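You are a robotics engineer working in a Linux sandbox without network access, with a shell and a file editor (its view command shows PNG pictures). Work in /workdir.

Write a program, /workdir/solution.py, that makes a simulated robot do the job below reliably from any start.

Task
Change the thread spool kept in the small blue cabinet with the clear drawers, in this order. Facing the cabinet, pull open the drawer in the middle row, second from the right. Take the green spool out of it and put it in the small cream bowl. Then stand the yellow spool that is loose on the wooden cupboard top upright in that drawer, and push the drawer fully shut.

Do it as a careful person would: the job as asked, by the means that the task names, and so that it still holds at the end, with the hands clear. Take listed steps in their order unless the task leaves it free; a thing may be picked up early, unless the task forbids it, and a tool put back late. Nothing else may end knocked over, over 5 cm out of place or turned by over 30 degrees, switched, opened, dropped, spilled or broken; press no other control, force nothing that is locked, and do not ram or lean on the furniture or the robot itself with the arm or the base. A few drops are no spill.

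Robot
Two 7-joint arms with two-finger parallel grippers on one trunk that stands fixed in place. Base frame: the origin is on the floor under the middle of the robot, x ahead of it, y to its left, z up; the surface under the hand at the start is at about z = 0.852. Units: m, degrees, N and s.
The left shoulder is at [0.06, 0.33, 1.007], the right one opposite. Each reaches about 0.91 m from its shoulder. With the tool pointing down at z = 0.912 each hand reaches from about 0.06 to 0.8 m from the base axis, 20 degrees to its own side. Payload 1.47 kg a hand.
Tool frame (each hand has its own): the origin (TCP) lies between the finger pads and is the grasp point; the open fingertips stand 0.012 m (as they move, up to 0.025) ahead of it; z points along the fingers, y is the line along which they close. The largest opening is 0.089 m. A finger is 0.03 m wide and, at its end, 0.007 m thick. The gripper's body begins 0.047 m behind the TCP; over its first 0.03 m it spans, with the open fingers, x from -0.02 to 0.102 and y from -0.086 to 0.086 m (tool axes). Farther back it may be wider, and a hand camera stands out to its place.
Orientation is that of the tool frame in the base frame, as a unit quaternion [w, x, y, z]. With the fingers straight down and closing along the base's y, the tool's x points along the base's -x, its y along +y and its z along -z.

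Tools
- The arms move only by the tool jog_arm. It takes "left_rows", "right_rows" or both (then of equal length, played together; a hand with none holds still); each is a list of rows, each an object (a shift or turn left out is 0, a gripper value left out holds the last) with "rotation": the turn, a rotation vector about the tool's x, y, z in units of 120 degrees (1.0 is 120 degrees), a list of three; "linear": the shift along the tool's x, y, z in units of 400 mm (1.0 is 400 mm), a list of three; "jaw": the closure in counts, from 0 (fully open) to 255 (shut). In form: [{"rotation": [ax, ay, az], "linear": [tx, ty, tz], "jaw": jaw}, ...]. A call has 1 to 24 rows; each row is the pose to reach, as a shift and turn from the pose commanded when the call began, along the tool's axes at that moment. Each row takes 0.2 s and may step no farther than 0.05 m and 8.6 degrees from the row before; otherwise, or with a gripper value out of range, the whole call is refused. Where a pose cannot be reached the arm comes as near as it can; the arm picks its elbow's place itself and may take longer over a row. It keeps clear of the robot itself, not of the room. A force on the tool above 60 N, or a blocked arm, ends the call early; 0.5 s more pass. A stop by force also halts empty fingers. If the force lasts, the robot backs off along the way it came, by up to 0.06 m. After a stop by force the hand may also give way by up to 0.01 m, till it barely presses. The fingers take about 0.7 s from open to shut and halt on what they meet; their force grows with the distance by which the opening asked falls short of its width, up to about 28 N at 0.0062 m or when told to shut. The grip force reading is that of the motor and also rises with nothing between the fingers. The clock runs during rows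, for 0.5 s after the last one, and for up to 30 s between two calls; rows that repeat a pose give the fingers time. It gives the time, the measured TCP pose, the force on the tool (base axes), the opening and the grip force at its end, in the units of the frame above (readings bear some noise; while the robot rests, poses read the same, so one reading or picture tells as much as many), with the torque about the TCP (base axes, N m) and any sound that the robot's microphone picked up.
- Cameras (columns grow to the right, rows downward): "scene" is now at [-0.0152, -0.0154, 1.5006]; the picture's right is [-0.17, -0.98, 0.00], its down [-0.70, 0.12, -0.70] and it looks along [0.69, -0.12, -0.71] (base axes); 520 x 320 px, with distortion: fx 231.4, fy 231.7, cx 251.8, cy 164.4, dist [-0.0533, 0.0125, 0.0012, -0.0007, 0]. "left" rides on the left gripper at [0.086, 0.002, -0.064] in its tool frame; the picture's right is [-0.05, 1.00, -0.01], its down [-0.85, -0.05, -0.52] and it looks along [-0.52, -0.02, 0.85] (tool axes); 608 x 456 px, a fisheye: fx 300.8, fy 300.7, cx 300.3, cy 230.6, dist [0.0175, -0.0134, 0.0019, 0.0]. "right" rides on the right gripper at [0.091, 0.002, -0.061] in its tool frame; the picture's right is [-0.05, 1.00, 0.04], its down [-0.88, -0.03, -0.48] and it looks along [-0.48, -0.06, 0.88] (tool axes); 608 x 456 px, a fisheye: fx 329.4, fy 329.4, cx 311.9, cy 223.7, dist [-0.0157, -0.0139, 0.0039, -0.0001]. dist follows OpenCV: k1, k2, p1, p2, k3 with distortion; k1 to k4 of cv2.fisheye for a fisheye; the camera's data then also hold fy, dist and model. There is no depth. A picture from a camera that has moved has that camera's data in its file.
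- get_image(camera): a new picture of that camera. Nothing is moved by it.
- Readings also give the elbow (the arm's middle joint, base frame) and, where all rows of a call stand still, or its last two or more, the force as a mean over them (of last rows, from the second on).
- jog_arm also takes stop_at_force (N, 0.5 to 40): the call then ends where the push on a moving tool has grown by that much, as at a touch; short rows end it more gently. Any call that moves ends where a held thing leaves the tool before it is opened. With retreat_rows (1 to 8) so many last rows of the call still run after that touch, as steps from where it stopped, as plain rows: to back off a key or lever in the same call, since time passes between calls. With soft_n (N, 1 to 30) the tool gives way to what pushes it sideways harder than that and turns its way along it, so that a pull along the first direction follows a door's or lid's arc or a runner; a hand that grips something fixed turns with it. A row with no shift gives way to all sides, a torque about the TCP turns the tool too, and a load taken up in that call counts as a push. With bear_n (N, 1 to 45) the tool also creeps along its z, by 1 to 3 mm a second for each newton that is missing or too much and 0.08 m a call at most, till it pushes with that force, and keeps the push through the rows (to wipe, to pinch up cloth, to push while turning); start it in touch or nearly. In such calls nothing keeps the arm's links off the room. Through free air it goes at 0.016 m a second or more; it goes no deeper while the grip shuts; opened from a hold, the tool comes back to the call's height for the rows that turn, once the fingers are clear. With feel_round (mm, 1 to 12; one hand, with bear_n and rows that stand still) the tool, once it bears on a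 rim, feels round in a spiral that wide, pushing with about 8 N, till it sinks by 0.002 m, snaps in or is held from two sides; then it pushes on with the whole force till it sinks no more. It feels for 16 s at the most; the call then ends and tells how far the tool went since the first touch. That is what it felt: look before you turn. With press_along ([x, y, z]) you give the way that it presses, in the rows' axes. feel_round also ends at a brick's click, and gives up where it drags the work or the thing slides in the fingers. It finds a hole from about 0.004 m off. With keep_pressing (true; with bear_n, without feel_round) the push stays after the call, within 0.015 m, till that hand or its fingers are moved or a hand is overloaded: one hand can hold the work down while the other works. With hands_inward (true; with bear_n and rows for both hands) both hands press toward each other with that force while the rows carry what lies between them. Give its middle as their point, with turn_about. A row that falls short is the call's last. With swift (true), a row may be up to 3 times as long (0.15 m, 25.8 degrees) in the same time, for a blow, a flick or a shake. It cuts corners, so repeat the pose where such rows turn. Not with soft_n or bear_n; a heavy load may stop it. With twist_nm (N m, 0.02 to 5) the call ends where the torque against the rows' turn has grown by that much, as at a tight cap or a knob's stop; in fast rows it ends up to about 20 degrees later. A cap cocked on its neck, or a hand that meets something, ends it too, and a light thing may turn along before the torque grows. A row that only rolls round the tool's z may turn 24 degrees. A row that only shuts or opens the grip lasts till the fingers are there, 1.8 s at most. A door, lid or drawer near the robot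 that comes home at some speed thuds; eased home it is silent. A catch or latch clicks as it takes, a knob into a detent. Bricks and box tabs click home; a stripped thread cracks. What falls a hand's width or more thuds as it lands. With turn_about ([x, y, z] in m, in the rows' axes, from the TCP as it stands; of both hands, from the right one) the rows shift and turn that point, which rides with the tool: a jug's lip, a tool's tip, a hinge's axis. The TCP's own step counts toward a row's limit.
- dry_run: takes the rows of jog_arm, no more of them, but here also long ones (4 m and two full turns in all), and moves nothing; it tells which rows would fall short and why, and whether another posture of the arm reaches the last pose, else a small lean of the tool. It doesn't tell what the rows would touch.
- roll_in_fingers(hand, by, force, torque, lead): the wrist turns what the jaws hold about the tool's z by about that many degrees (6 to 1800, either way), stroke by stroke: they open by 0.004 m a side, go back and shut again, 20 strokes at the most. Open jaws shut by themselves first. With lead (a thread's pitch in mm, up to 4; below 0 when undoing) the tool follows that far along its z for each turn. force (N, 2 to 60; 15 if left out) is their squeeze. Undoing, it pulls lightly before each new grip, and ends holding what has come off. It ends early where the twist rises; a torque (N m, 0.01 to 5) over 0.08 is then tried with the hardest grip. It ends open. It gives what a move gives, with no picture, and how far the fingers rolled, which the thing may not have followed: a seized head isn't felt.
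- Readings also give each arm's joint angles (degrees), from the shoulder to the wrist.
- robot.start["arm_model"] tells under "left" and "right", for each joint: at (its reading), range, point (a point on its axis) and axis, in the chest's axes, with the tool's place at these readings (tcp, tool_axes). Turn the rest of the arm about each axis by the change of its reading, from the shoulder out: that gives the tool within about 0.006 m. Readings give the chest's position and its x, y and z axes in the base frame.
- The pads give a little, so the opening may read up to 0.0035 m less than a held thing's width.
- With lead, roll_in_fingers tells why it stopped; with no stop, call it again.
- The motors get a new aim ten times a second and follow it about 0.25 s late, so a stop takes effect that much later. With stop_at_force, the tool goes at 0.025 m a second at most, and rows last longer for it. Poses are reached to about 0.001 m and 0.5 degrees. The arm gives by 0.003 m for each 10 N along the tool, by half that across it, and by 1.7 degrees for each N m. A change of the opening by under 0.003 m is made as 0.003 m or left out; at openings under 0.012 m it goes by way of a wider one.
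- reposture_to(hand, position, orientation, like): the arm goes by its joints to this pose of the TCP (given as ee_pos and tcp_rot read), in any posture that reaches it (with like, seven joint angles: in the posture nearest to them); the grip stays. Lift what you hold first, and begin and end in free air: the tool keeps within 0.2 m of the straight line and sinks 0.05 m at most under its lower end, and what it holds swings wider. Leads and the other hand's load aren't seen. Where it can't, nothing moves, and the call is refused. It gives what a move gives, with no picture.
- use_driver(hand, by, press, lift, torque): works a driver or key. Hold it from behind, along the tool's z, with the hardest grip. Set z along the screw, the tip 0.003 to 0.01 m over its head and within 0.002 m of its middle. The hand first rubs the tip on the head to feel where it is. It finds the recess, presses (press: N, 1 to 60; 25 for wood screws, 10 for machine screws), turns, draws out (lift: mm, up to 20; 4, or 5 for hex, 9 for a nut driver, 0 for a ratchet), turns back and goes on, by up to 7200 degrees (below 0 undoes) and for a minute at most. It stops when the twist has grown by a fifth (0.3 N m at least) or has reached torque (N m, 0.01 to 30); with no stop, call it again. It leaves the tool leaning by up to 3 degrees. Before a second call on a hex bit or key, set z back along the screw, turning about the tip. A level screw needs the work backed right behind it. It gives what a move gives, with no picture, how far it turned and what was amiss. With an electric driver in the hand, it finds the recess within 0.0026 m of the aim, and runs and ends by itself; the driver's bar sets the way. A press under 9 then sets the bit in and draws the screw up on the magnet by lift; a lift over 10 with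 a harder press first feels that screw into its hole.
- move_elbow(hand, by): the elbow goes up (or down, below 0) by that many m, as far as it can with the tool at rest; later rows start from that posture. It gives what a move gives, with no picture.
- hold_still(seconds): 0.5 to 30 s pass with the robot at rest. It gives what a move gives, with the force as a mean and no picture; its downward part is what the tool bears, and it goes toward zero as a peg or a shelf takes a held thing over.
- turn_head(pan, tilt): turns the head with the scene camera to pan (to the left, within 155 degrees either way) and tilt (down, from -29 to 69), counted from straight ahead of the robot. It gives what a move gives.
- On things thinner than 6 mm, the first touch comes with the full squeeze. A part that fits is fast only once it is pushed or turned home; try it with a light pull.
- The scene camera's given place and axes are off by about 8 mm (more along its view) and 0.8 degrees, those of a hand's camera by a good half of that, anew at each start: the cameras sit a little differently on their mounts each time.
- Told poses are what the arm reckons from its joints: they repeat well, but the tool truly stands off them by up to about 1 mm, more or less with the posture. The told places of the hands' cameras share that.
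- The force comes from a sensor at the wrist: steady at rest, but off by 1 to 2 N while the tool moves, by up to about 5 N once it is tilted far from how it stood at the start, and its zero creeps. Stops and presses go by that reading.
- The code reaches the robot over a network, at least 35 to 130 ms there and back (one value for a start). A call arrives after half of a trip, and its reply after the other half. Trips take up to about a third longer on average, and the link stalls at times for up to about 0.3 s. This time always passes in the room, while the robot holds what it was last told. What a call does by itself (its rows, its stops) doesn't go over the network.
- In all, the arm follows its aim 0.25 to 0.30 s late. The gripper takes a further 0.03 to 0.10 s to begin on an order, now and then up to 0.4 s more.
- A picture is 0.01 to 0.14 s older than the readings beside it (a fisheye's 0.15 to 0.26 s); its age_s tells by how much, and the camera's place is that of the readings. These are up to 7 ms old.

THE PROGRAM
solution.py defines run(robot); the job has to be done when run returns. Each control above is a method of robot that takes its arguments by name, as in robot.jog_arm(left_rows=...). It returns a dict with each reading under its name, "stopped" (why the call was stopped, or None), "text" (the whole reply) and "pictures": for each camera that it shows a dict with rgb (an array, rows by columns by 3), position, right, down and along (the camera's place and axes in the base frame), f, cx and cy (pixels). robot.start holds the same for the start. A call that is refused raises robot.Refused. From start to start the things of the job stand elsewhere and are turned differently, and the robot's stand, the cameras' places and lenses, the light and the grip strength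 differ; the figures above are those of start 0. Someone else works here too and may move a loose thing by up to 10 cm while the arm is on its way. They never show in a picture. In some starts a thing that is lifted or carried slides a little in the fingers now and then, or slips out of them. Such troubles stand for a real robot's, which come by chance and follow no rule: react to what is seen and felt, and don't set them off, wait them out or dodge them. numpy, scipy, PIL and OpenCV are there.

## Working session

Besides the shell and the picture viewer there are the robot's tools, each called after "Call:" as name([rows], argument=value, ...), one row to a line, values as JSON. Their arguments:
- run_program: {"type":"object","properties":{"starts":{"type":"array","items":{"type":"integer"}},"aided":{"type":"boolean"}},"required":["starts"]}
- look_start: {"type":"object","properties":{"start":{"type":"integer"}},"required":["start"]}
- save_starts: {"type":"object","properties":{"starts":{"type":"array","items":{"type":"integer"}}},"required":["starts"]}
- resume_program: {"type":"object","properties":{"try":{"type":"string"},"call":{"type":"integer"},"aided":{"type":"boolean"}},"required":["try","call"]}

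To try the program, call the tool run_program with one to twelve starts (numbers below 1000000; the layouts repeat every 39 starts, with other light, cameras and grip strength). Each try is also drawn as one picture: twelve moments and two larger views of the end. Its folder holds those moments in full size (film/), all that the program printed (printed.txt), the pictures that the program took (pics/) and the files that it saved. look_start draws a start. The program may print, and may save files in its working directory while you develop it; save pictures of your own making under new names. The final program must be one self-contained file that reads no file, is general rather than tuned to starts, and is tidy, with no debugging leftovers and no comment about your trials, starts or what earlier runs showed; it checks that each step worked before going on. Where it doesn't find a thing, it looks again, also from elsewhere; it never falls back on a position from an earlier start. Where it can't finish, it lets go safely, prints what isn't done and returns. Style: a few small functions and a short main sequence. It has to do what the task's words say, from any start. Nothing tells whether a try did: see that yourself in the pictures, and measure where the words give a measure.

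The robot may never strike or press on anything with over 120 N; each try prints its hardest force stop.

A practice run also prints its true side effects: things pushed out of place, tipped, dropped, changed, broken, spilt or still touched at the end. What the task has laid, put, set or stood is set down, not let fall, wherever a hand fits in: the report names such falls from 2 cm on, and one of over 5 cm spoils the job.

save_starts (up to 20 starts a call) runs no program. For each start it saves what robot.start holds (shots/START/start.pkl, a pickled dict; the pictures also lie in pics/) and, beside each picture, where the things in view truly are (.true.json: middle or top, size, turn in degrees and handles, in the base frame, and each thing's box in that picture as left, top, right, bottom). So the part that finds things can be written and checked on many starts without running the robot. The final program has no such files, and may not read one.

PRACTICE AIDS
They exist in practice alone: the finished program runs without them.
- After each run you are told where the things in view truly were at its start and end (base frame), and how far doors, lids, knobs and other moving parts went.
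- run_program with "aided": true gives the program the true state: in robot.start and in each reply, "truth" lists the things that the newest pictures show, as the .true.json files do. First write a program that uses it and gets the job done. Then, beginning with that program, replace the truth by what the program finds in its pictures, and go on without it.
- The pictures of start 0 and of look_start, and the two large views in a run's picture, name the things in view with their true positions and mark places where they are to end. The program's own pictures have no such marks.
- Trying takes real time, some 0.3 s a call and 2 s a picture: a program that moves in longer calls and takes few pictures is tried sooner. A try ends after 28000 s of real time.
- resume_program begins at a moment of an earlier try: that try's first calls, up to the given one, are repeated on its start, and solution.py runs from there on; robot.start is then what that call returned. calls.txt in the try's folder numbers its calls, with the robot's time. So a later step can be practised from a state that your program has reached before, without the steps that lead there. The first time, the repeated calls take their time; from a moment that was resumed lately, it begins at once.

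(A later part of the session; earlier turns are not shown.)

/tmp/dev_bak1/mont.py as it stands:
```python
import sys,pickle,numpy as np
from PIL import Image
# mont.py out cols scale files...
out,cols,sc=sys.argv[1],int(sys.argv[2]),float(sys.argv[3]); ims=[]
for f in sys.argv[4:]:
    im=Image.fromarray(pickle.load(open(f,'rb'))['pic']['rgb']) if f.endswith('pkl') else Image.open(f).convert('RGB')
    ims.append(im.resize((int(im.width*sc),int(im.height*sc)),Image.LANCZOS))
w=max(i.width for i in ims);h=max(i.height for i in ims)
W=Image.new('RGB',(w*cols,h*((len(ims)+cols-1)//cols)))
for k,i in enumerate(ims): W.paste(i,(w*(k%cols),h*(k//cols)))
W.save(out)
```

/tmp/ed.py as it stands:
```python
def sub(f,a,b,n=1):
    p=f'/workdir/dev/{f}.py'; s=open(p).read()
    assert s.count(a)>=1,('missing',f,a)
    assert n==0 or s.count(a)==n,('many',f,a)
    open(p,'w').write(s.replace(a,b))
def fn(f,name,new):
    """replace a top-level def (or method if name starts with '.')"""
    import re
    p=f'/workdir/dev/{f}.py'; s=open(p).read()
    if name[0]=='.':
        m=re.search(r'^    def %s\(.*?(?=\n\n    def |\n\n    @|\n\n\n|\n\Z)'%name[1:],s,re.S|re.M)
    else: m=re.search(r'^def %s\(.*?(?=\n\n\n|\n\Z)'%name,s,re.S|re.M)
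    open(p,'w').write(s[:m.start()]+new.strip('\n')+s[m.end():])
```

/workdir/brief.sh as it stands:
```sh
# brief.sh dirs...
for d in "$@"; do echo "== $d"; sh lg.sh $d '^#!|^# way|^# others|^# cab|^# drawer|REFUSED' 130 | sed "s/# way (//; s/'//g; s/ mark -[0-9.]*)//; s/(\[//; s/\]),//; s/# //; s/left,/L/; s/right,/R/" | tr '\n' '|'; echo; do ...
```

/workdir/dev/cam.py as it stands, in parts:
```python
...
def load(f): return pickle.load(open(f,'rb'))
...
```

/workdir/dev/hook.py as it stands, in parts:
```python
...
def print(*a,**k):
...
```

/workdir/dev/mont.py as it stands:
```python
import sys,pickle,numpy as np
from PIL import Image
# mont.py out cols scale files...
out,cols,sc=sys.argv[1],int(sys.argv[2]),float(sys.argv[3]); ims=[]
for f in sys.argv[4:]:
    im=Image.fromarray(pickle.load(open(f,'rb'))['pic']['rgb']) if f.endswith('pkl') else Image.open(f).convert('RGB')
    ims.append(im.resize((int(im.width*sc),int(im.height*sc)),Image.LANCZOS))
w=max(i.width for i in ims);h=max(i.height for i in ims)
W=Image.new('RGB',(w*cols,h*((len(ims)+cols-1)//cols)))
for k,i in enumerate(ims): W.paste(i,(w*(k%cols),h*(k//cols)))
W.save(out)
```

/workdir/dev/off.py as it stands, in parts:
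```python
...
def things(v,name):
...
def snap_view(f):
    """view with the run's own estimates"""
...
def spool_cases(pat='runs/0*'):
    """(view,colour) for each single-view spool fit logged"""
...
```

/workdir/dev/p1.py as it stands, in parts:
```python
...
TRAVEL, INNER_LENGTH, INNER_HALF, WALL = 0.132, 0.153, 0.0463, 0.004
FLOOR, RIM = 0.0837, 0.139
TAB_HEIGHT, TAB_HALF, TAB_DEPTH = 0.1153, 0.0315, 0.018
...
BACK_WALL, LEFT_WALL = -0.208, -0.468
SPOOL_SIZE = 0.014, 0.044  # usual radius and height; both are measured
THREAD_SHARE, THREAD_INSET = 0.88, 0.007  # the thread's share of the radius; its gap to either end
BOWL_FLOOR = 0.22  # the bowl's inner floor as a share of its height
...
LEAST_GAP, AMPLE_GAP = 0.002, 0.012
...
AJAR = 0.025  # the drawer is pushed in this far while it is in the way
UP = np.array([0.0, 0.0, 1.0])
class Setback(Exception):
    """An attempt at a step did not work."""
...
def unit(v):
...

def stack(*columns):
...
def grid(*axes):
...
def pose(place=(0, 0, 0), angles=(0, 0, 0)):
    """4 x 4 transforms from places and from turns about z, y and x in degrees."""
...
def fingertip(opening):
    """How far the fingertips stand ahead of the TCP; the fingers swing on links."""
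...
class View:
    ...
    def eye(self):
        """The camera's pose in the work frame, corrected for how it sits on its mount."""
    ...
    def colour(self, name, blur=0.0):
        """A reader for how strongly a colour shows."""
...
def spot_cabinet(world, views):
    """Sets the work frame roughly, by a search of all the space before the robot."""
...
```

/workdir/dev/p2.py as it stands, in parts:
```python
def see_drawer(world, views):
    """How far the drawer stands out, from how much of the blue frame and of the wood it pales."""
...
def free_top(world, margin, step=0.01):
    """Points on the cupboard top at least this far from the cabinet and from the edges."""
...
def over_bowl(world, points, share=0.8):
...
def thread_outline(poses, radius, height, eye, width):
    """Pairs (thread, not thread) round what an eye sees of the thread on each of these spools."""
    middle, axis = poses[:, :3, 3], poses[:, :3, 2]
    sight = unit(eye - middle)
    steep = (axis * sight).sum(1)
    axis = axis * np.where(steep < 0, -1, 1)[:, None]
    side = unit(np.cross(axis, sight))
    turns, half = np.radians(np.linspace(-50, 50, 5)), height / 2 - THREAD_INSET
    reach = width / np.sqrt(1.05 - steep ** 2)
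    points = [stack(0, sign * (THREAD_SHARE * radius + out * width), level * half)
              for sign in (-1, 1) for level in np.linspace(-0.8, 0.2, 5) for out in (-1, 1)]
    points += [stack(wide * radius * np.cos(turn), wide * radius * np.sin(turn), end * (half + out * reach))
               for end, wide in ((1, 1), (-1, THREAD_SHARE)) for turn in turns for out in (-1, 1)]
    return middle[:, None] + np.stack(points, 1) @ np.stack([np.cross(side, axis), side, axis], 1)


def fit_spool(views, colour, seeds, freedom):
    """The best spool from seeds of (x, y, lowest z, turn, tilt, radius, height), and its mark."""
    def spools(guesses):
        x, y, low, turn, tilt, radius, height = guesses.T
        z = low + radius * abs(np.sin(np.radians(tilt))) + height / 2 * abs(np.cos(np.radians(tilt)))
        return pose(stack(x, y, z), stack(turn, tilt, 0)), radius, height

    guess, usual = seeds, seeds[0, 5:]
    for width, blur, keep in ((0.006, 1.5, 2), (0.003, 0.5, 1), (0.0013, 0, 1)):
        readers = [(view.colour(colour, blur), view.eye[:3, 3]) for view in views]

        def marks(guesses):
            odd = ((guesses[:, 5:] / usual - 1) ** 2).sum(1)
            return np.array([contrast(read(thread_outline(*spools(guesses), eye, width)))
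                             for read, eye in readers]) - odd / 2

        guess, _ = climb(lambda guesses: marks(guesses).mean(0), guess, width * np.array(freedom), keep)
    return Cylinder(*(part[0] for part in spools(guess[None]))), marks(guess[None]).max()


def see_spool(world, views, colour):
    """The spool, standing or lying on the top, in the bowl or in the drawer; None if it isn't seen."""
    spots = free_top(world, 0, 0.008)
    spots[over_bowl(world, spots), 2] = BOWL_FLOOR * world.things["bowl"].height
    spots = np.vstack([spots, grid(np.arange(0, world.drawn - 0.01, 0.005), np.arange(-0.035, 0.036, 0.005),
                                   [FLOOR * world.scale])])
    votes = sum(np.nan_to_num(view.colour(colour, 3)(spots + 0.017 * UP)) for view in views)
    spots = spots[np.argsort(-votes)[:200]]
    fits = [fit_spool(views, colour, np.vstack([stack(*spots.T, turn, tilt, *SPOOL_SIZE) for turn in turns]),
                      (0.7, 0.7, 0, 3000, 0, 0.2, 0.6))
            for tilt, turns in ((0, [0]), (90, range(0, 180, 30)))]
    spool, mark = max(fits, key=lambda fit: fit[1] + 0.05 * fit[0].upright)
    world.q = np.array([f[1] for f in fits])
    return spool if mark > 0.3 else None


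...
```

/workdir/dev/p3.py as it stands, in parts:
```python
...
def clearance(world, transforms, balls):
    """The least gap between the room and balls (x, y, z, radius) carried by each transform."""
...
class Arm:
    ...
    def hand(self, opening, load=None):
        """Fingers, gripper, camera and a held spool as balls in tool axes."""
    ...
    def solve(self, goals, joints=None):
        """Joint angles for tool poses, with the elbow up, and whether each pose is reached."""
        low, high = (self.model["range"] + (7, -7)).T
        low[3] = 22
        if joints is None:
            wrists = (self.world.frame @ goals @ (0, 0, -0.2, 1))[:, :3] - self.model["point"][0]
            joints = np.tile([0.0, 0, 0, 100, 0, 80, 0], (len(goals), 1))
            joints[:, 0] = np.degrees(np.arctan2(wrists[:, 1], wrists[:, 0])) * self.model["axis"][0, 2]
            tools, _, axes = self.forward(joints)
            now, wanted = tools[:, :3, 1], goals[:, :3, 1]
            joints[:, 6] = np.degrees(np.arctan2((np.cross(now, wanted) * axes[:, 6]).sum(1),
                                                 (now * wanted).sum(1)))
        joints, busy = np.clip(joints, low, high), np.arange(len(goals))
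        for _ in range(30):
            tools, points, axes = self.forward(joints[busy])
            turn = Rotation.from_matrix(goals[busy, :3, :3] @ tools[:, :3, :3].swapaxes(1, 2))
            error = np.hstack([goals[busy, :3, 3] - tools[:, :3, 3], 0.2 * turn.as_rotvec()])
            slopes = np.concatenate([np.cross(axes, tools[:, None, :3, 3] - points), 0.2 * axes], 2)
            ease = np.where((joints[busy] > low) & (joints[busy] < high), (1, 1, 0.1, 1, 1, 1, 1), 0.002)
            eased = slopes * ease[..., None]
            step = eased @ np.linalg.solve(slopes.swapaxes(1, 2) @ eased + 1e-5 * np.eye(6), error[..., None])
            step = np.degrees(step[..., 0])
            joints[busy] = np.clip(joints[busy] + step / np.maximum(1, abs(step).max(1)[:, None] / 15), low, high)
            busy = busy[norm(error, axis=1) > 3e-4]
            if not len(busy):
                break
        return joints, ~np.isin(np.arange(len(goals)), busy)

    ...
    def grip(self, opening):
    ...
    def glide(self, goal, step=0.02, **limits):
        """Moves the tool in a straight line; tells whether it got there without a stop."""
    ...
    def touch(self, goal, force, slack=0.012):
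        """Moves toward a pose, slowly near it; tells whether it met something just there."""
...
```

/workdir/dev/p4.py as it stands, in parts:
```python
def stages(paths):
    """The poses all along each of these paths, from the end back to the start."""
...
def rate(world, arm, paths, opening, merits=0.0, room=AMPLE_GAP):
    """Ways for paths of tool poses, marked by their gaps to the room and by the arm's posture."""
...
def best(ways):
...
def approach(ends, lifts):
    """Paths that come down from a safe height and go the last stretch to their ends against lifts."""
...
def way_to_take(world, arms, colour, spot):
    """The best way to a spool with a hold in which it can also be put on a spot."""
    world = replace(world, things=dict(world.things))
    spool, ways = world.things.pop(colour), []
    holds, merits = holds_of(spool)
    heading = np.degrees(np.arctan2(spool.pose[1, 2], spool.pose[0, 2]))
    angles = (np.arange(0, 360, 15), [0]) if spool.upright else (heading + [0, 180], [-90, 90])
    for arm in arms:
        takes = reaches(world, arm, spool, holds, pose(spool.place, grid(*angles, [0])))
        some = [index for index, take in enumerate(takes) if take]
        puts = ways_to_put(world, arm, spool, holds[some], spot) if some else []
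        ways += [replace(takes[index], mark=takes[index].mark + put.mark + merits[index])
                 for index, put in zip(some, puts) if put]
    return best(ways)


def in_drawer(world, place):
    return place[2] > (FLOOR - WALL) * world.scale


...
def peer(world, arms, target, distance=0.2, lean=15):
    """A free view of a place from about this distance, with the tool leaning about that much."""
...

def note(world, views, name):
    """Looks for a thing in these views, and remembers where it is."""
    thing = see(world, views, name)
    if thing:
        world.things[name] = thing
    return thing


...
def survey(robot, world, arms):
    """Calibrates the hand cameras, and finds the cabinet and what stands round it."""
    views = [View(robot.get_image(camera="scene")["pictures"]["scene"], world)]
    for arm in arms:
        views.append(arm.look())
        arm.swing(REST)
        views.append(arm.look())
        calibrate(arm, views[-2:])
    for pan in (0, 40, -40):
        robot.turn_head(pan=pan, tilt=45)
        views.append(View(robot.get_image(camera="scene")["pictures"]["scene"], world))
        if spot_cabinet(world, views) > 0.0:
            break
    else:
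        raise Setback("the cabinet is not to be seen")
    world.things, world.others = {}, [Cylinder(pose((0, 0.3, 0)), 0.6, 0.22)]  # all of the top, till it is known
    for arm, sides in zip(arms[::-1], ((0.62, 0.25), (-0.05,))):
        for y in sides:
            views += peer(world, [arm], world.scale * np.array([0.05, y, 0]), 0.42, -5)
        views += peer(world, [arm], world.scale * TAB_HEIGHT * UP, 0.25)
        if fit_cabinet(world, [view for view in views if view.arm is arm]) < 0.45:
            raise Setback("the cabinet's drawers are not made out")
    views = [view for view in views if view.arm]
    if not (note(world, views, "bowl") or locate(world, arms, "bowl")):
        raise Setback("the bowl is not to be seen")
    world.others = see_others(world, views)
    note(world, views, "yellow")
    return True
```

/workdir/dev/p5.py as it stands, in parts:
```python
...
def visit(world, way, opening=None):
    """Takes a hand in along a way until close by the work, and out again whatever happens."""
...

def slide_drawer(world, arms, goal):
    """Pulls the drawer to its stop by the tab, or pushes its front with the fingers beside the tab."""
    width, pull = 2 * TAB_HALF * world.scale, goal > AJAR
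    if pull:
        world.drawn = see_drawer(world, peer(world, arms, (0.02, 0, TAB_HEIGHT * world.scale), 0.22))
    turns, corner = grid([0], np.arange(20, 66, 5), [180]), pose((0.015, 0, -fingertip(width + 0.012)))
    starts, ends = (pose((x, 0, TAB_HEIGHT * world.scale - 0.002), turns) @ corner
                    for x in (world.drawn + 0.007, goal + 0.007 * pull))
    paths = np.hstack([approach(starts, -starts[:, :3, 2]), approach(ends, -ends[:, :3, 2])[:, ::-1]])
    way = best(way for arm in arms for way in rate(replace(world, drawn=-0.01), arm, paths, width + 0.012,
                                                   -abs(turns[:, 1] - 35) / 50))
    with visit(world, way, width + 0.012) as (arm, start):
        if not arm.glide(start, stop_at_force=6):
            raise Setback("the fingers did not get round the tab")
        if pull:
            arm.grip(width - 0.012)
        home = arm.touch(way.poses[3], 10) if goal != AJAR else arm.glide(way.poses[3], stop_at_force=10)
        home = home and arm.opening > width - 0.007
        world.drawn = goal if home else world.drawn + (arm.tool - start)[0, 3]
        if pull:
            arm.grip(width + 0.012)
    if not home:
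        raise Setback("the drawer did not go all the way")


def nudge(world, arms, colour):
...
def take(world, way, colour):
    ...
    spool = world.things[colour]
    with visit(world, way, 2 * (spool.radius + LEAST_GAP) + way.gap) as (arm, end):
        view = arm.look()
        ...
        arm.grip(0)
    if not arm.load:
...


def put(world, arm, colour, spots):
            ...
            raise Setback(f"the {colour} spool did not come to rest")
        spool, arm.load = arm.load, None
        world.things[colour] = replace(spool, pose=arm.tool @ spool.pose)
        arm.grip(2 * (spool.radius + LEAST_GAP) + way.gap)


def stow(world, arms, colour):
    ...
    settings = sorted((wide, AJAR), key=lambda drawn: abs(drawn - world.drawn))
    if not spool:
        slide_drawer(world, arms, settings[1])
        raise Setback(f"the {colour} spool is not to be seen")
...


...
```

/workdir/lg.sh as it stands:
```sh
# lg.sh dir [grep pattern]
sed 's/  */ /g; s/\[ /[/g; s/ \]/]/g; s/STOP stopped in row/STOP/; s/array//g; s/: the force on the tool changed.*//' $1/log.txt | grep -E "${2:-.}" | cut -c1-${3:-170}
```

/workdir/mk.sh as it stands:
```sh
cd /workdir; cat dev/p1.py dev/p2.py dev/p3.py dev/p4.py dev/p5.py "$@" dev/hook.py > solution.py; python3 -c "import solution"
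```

```bash
cd /workdir && sh brief.sh runs/013_start{16,8}; echo; sh lg.sh runs/013_start1 '^#|STOP' 150 | sed -n 1,48p; sh lg.sh runs/013_start3 . 150 | tail -12
```

```text
== runs/013_start16
cab 6.94 0.993 err [-11.9 -2.1 -2.3]|cab 0.66 0.996 err [0.3 0.3 0.8]|cab 1.0 0.993 err [0.2 -0.6 0.8]|others [-49.5 544.1 40. 240.] [102.1 574.2 40. 80.]|drawer 23.0 [25.8]|L 0, 35 gap 12.0|L 0, 20 gap 9.8|L -31, 20 gap 9.8|R -90, 40 gap 2.2|R 7, 40 gap 4.6|L 0, 35 gap 6.0|drawer 0.0 [-0.0]|#! The spool is changed and the drawer is shut.|#! cpu 11 calls 126|
== runs/013_start8
cab 5.51 0.963 err [-0.6 0.2 0.2]|cab 0.55 0.979 err [1.1 0.3 0.6]|cab 1.06 0.976 err [0.6 0. 0.2]|others [-40.9 527.4 40. 240.] [54.6 364.9 40. 70.]|drawer 23.0 [25.8]|L 0, 35 gap 12.0|L 15, 10 gap 9.3|L -16, 10 gap 12.0|L 0, 35 gap 12.0|L 0, 20 gap 12.0|#! Trying again: the green spool did not come along|L 0, 20 gap 12.0|L 23, 20 gap 11.3|drawer 23.0 [25.4]|L 0, 35 gap 12.0|L 30, 40 gap 11.9|L -5, 40 gap 11.5|L 0, 35 gap 6.0|drawer 0.0 [-0.0]|#! The spool is changed and the drawer is shut.|#! cpu 37 calls 210|

# cab 7.07 0.887 err [-8.6 2.2 -12.6]
# cab 0.74 0.887 err [0.5 0.8 -0.4]
# cab 1.14 0.886 err [0.2 2.5 -1.]
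# see bowl 9 q 234 [70.1 -188.4 21.3 54.9 42.5] True err [0.9 2.3 -1. 0.4 0.5] 1
# others [-47.5 481.7 40. 240.] [91.5 207.4 40. 75.]
# see yellow 9 q [34 15] [184.6 61.6 18.6 11.3 37.3] True err [0.6 1.4 -3.6 -2.2 -4.7] 0
# drawer 0.0 [0.0]
# way ('right', ([0, 35]), 'gap 7.3 mark -5.1')
42 57.3 jog r 10 [147.3 -1.6 107.6] [0 34] F [-0. -7.7 -0.2] op 55.4 q[57 15 1 122 -55 36 -77] STOP 13 (right hand)
# see bowl 1 q 213 [67.8 -189.5 19.7 55.6 39.5] True err [-1.4 1.2 -2.5 1.1 -2.5] 1
# see green 1 q [60 36] [58.3 9.6 94.9 13.3 41.4] True err [-0.7 2.1 -1.3 -0.2 -0.6] 0
# see green 1 q [69 38] [58.3 8.4 95.5 13.5 42.7] True err [-0.6 0.9 -0.7 0. 0.7] 0
# way ('left', ([0, 10]), 'gap 4.6 mark -13.1')
# see green 1 q [73 56] [59.4 8.2 95.7 13.1 43.1] True err [0.4 0.6 -0.5 -0.4 1.1] 0
63 86.2 jog l 5 [57.4 8.2 141.] [0 10] F [-0. -0.5 0.7] op 35.9 q[35 2 -5 128 -7 40 -143] STOP 3 (left hand)
#! Trying again: the fingers did not get round the green spool
# see bowl 1 q 213 [68.1 -189.5 19.6 55.5 39.2] True err [-1.1 1.2 -2.6 1. -2.8] 1
# see green 1 q [68 38] [57.2 8.7 95.3 13.6 42.4] True err [-0.8 1.2 -0.9 0.1 0.4] 0
# way ('left', ([0, 10]), 'gap 4.2 mark -13.2')
# see green 1 q [76 56] [58.2 8.2 95.7 13.4 43.1] True err [0.3 0.6 -0.5 -0.1 1.1] 0
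# way ('left', ([25, 10]), 'gap 9.2 mark -4.3')
# see bowl 1 q 176 [67.2 -190.4 19.8 56. 39.5] True err [-2. 0.3 -2.4 1.5 -2.5] 1
86 124.2 jog l 3 [68.1 -189.6 49.7] [25 10] F [-0.2 -0.1 0.2] op 26.5 q[6 2 0 147 -13 22 -136] load [1.2 -0. -0.5] tilt 0 STOP 14 (left hand)
# see bowl 1 q 207 [67.8 -189.4 19.5 55.6 39.] True err [-1.4 1.3 -2.7 1.1 -3.] 0
# see green 1 q [55 36] [68.7 -189.2 29.3 12.7 41.5] True err [-0.5 0.5 0.1 -0.8 -0.5] 0
# see yellow 1 q [76 45] [183.8 62. 20.6 12.9 41.2] True err [-0.1 1.9 -1.6 -0.6 -0.8] 0
# way ('left', ([15, 10]), 'gap 12.0 mark -12.0')
# see yellow 1 q [67 43] [183.8 61.6 20.9 12.7 41.9] True err [-0.1 1.5 -1.3 -0.8 -0.1] 0
# way ('left', ([33, 10]), 'gap 12.0 mark -4.0')
115 170.5 jog l 3 [70.1 0.2 114.1] [33 10] F [-0.2 0.1 0.3] op 26.5 q[36 5 -5 128 -12 43 -105] load [-0.3 -0.8 1.5] tilt 0 STOP 14 (left hand)
# see yellow 1 q [60 39] [20.9 0.4 27.2 17.7 54.3] True err [-48.8 1.1 -69. 4.2 12.3] 0
# see yellow 1 q [22 27] None None
# see yellow 1 q [57 39] [18.9 1.4 23.5 15.1 46.9] True err [-50.8 2.1 -72.8 1.6 4.9] 0
# see yellow 1 q [0 0] None None
# see yellow 1 q [55 38] [22.6 1.6 23.6 14.9 47.1] True err [-47.2 2.3 -72.6 1.4 5.1] 0
# see yellow 1 q [0 0] None None
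# see yellow 1 q [42 26] [37.9 -28.1 85.8 12.5 23.2] True err [-31.8 -27.4 -10.4 -1. -18.8] 0
# see yellow 1 q [45 34] [32.6 10.4 27. 17.6 54.] True err [-37.1 11.1 -69.2 4.1 12.] 0
# way ('right', ([0, 35]), 'gap 12.0 mark -4.5')
# see yellow 1 q [0 1] None None
# see yellow 1 q [0 0] None None
# see yellow 1 q [0 43] [-17.9 -1. 86.1 11.9 30.3] False err [0.4 0. -10.1 -1.6 -11.7] 0
# see yellow 1 q [0 46] [-8.7 -0.6 85.3 11.1 33.1] False err [9.6 0.4 -10.9 -2.4 -8.9] 0
# way None
#! Trying again: no arm has room to get there
# see yellow 1 q [0 43] [-17.4 -0.8 86.5 12.3 31.] False err [0.8 0.2 -9.8 -1.2 -11.] 0
# see yellow 1 q [0 46] [-9.2 -2.3 85.4 11.3 33.7] False err [9.1 -1.2 -10.8 -2.2 -8.3] 0
# way None
179 292.2 jog l j47 [93.8 -0.5 199.8] [0 45] F [-0.2 -0.2 0.5] op 72.9 q[23 37 2 73 -31 29 -137] 
180 293.9 rep l [93.7 0.5 200.] [0 45] F [0.3 0. 0.3] op 72.9 dq 0 
181 296.7 jog l 10 [64.2 -0.2 153.4] [0 45] F [0.5 -0.3 0.5] op 72.9 q[24 46 -1 65 -28 27 -139] 
182 299.9 jog l 6 [22.1 -0.1 110.5] [-1 45] F [0.3 -0.3 0.8] op 72.9 q[22 62 1 44 -26 32 -144] 
183 301.0 jog l 13 [21.5 1.7 112.9] [0 45] F [6.8 -0.7 3.1] op 69.2 q[22 62 1 44 -26 32 -143] STOP 1 (left hand)
184 302.8 jog l [63.3 -1.8 151.] [0 45] F [-0. 0.1 0.6] op 72.5 q[23 46 0 65 -29 27 -138] 
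185 304.5 jog l [93.5 0.4 199.5] [0 45] F [0.1 -0.2 0.7] op 72.5 q[24 37 0 72 -30 29 -138] 
#! Trying again: the drawer did not go all the way
186 306.9 rep l [277. -216.6 396.6] [19 33] F [-0.4 -0.4 0.] op 72.5 dq 0 
187 308.6 rep l [576.5 -268.9 433.6] [25 19] F [-0.6 -0. 0.1] op 72.5 dq 3 
#! Not done: shut the drawer
#! cpu 14 calls 187
```

```bash
cd /workdir && grep '^63 ' runs/013_start1/log.txt | cut -c100-; grep -n -m1 -B9 'did not go all' runs/013_start3/log.txt | sed 's/  */ /g' | cut -c1-200;  sh lg.sh runs/013_start3 '^# cab|^# drawer|jog l 10 .*STOP'; sh lg.sh runs/013_start16 . | tail -13|head -5; sh lg.sh runs/013_start1 'SNAP' | sed -n 24,28p; python3 dev/mont.py /tmp/m.png 3 0.8 runs/013_start1/snap{15,25,26}_*.pkl
```

```text
  40 -143]  STOP stopped in row 3 (left hand): the force on the tool changed by as much 
114-# way ('left', array([ 0, 40]), 'gap 6.0 mark -5.4')
115-115 173.5 jog l j47 [115.6 -1.8 218.9] [ 0 25] F [-0.1 -0.2 0.3] op 72.2 q[ 24 49 2 40 -11 67 -156] 
116-116 175.6 rep l [225.2 -0.5 200.3] [ 0 40] F [ 0.1 -0.5 0.2] op 72.2 dq 1 
117-117 178.2 jog l 10 [196.1 -0.1 158. ] [ 0 40] F [0. 0. 0.5] op 72.2 q[ 29 21 -2 100 -34 24 -129] 
118-118 181.2 jog l 6 [156.8 0.4 113.6] [ 0 40] F [-0.2 -0.4 0.7] op 72.2 q[ 28 31 -3 93 -35 21 -129] 
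119-119 186.8 jog l 13 [ 35.2 0.4 113. ] [ 0 40] F [ 0.1 -0.3 0.5] op 72.5 q[ 21 61 4 43 -25 39 -146] 
120-120 189.8 jog l 10 [ 21.2 -0.5 112.3] [ 0 40] F [-0.1 -0.3 0.3] op 72.2 q[ 23 72 0 24 -17 46 -152] ['click']
121-121 191.6 jog l [ 60.9 -1.1 159. ] [ 0 40] F [0.1 0.1 0.5] op 72.2 q[ 22 49 2 57 -24 37 -145] 
122-122 193.2 jog l [ 89.2 0.9 200.2] [ 0 40] F [0. 0. 0.4] op 72.2 q[ 23 41 3 64 -24 39 -144] 
123:#! Trying again: the drawer did not go all the way
# cab 5.07 0.978 err [-23.8 0.6 -12.6]
# cab 0.66 0.968 err [0.2 1.1 -0.3]
# cab 0.93 0.963 err [1.6 -0.2 0.1]
# drawer 21.0 [25.4]
44 57.4 jog l 10 [153.3 -0.8 114.1] [0 35] F [-0.4 -0.9 0.6] op 60.3 q[29 33 -3 88 -23 27 -139] STOP 11 (left hand)
116 174.4 rep l [225. -0.3 206.8] [0 35] F [-0.4 0. -0.2] op 74.9 dq 0 
117 177.0 jog l 10 [194.4 0.1 167.2] [0 35] F [-0.2 0.5 -0.1] op 74.9 q[39 -37 -1 153 -36 43 -114] 
118 180.0 jog l 6 [160.5 -0. 117.8] [0 35] F [-0.5 0.5 0.1] op 74.9 q[34 -27 -3 154 -44 31 -109] 
119 185.7 jog l 13 [33.6 -0.6 118.2] [0 35] F [-0.2 0.4 -0.1] op 74.9 q[30 -5 -10 135 -43 22 -118] ['click']
120 189.0 jog l 10 [20.9 1.4 117.7] [0 35] F [1.6 1.8 -0.2] op 73.4 q[30 -2 -10 133 -40 22 -121] STOP 14 (left hand)
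105 SNAP 23 left
113 SNAP 24 left
122 SNAP 25 left
125 SNAP 26 left
128 SNAP 27 left
```

View /tmp/m.png

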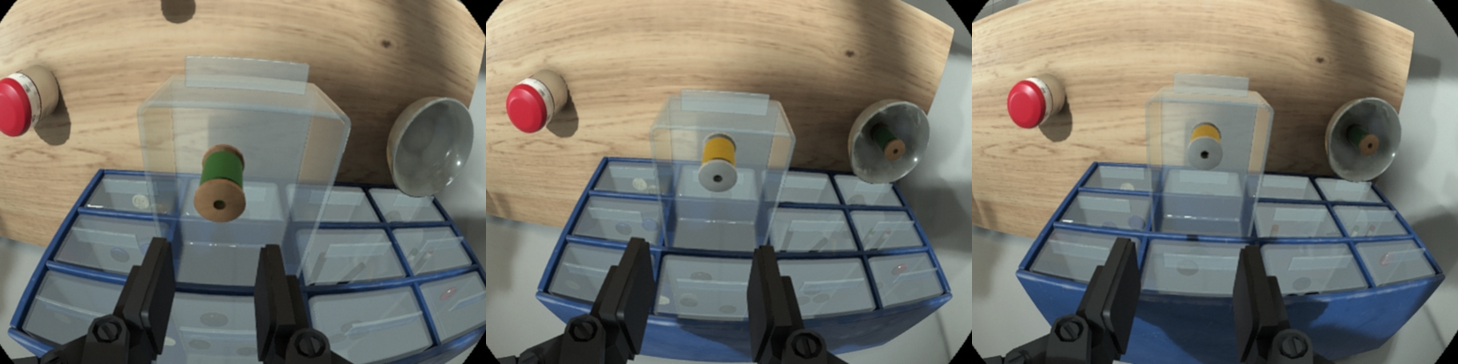

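```bash
cd /workdir && cat > /tmp/e4.py <<'E'
exec(open('/tmp/ed.py').read())
sub('p1',"SPOOL_SIZE = 0.014, 0.044 ","SPOOL_SIZE = 0.015, 0.046 ")
sub('p2',"- odd / 2","- 1.5 * odd")
fn('p2','see_spool','''
def see_spool(world, views, colour):
    """The spool, standing or lying on the top, in the bowl or in the drawer; None if it isn't seen."""
    top, fits, size = free_top(world, 0, 0.008), [], np.array(SPOOL_SIZE) * world.scale
    top[over_bowl(world, top), 2] = BOWL_FLOOR * world.things["bowl"].height
    drawer = grid(np.arange(-0.005, world.drawn, 0.005), np.arange(-0.035, 0.036, 0.005), [FLOOR * world.scale])
    for spots in (top, drawer):
        votes = sum(np.nan_to_num(view.colour(colour, 3)(spots + 0.017 * UP)) for view in views)
        spots = spots[np.argsort(-votes)[:150]]
        fits += [fit_spool(views, colour, np.vstack([stack(*spots.T, turn, tilt, *size) for turn in turns]))
                 for tilt, turns in ((0, [0]), (90, range(0, 180, 30)))]
    spool, mark = max(fits, key=lambda fit: fit[1] + 0.05 * fit[0].upright)
    world.q = np.array([f[1] for f in fits])
    return spool if mark > 0.3 else None
''')
sub('p2',"seeds, freedom):","seeds):")
sub('p2',"    guess, usual = seeds, seeds[0, 5:]\n","    guess, usual, freedom = seeds, seeds[0, 5:], np.array([0.7, 0.7, 0, 3000, 0, 0.2, 0.6])\n")
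sub('p2',"np.array(freedom)","freedom")
sub('p3',"low[3] = 22","low[3] = 28")
sub('p4','''def in_drawer(''','''def opening_for(world, way, spool):
    """How wide the fingers can open round a spool without losing the room that a way has."""
    passed, wide = np.vstack(stages(way.poses[None])), 2 * (spool.radius + 0.003)
    for play in np.arange(0.004, 0.0105, 0.001):
        if clearance(world, passed, way.arm.hand(2 * (spool.radius + play))).min() > 0.7 * min(play, way.gap):
            wide = 2 * (spool.radius + play)
    return wide


def without(world, name):
    return replace(world, things={key: thing for key, thing in world.things.items() if key != name})


def in_drawer(''')
sub('p4','''    world = replace(world, things=dict(world.things))
    spool, ways = world.things.pop(colour), []
''','''    spool, world, ways = world.things[colour], without(world, colour), []
''')
sub('p5',"visit(world, way, 2 * (spool.radius + LEAST_GAP) + way.gap)","visit(world, way, opening_for(without(world, colour), way, spool))")
sub('p5','''        spool, arm.load = arm.load, None
        world.things[colour] = replace(spool, pose=arm.tool @ spool.pose)
        arm.grip(2 * (spool.radius + LEAST_GAP) + way.gap)
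''','''        spool, arm.load = replace(arm.load, pose=arm.tool @ arm.load.pose), None
        arm.grip(opening_for(world, way, spool))
        world.things[colour] = spool
''')
fn('p5','slide_drawer','''
def slide_drawer(world, arms, goal):
    """Pulls the drawer to its stop by the tab, or pushes its front with the fingers beside the tab."""
    width, pull = 2 * TAB_HALF * world.scale, goal > AJAR
    front = measure_drawer(world, arms) if pull else TRAVEL * world.scale
    turns, corner = grid([0], np.arange(20, 66, 5), [180]), pose((0.015, 0, -fingertip(width + 0.012)))
    starts, ends = (pose((x, 0, TAB_HEIGHT * world.scale - 0.002), turns) @ corner
                    for x in (front + 0.007, goal + 0.007 * pull))
    paths = np.hstack([approach(starts, -starts[:, :3, 2]), approach(ends, -ends[:, :3, 2])[:, ::-1]])
    way = best(way for arm in arms for way in rate(replace(world, drawn=-0.01), arm, paths, width + 0.012,
                                                   -abs(turns[:, 1] - 35) / 50))
    world.drawn = front + 0.007 * (not pull)
    with visit(world, way, width + 0.012) as (arm, start):
        if not arm.glide(start, stop_at_force=6):
            raise Setback("the fingers did not get round the tab")
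        if pull:
            arm.grip(width - 0.012)
        arm.touch(way.poses[3], 10, 0.001 if goal == AJAR else 0.012)
        there = abs(arm.tool - way.poses[3])[0, 3] < 0.005 and arm.opening > width - 0.007
        world.drawn = goal if there else world.drawn + (arm.tool - start)[0, 3]
        if pull:
            arm.grip(width + 0.012)
    if not there:
        raise Setback("the drawer did not go all the way")
''')
sub('p4','''def note(''','''def measure_drawer(world, arms):
    views = peer(world, arms, (0.02, 0, TAB_HEIGHT * world.scale), 0.22)
    if not views:
        raise Setback("no camera gets to see the drawer")
    return see_drawer(world, views)


def note(''')
sub('p5','''    world.drawn = see_drawer(world, peer(world, arms, (0.02, 0, TAB_HEIGHT * world.scale), 0.22))
    return world.drawn < 0.008''','''    return measure_drawer(world, arms) < 0.005''')
E
python3 /tmp/e4.py; sh mk.sh; cat > /tmp/c6.py <<'E'
exec(open('/workdir/dev/off.py').read())
np.set_printoptions(precision=0)
E=[]
for f,c in spool_cases(sys.argv[1]):
    v=snap_view(f)
    if not v: continue
    r=see_spool(v.world,[v],c); T=things(v,'thread spool'); q=v.world.q*100
    if not r:
        if q.max()>15: print('none',v.name,c,q)
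        continue
    t=min(T,key=lambda t:norm(t['at']-r.place),default=None)
    if not t or norm(t['at']-r.place)>.006 or r.upright!=(t['tilt']<45 or t['tilt']>135): print('bad',v.name,c,q,r.place*1000,t and t['at']*1000); continue
    d=t['at']-v.eye[:3,3]; u=unit(d*[1,1,0]); e=r.place-t['at']; q=np.sort(q)
    E.append([e@u*1000,np.cross(u,e)[2]*1000,1000*(r.radius-t['size'][0]/2),1000*(r.height-t['size'][2]),q[-1],q[-1]-q[-2]])
E=np.array(E); np.set_printoptions(precision=1); print(len(E),E.mean(0),E.std(0),E.min(0),E.max(0),sep='\n')
E
python3 /tmp/c6.py 'runs/013*'
```

```text
none 013_s1/26_left yellow [20. 17. 29. 14.]
none 013_s1/31_right yellow [ 0.  0. 27. 23.]
bad 013_s1/34_right yellow [ 0.  0. -0. 37.] [-29.  -2.  86.] [-18.  -1.  96.]
bad 013_s1/35_right yellow [ 0.  0. -0. 43.] [-20.  -1.  87.] [-18.  -1.  96.]
bad 013_s1/37_right yellow [ 0.  0. -0. 45.] [-20.  -1.  87.] [-18.  -1.  96.]
bad 013_s1/39_right yellow [ 0.  0. -0. 43.] [-20.  -1.  86.] [-18.  -1.  96.]
bad 013_s1/41_right yellow [-0. -0. -0. 45.] [-20.  -1.  87.] [-18.  -1.  96.]
bad 013_s1/43_right yellow [ 0.  0. -0. 43.] [-20.  -1.  86.] [-18.  -1.  96.]
bad 013_s1/45_right yellow [ 0.  0. -0. 44.] [-21.  -1.  87.] [-18.  -1.  96.]
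bad 013_s1/47_right yellow [ 0.  0. -0. 45.] [-21.  -1.  87.] [-18.  -1.  96.]
bad 013_s1/49_right yellow [ 0.  0. -0. 44.] [-20.  -1.  87.] [-18.  -1.  96.]
none 013_s8/13_left green [23. 15. 30. 15.]
50
[ 0.1 -0.3 -0.6 -0.1 70.7 25.9]
[ 1.1  0.8  0.6  1.  14.2  9.7]
[-3.6 -2.3 -2.1 -2.1 30.6  3.5]
[ 2.7  1.1  0.4  1.7 87.8 45.8]
```

```bash
cd /workdir && cat > /tmp/e5.py <<'E'
exec(open('/tmp/ed.py').read())
sub('p1',"= 0.88, 0.007 ","= 0.86, 0.007 ")
sub('p2',"    sight = unit(eye - middle)\n","    sight, width = unit(eye - middle), np.maximum(width, 0.006 * norm(eye - middle, axis=1))\n")
sub('p5',"    if not spool:\n","    if not spool or (in_drawer(world, spool.place) and world.drawn != wide):\n")
sub('p5',"slide_drawer(world, arms, settings[1])","slide_drawer(world, arms, AJAR if world.drawn == wide else wide)")
sub('p4',"spot_cabinet(world, views) > 0.0","spot_cabinet(world, views) > 2.5")
sub('p4',"arm]) < 0.45","arm]) < 0.3")
E
python3 /tmp/e5.py; sh mk.sh;python3 /tmp/c6.py 'runs/013*' | grep -v 013_s1/[34]._right
```

```text
none 013_s1/26_left yellow [24. 26. 29. 11.]
51
[-0.  -0.4 -0.5  0.1 71.4 22. ]
[ 1.1  0.8  0.7  1.  14.2 11.6]
[-3.8 -2.5 -2.  -2.1 33.9  0.3]
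[ 2.5  1.   0.7  1.9 87.2 41.5]
```

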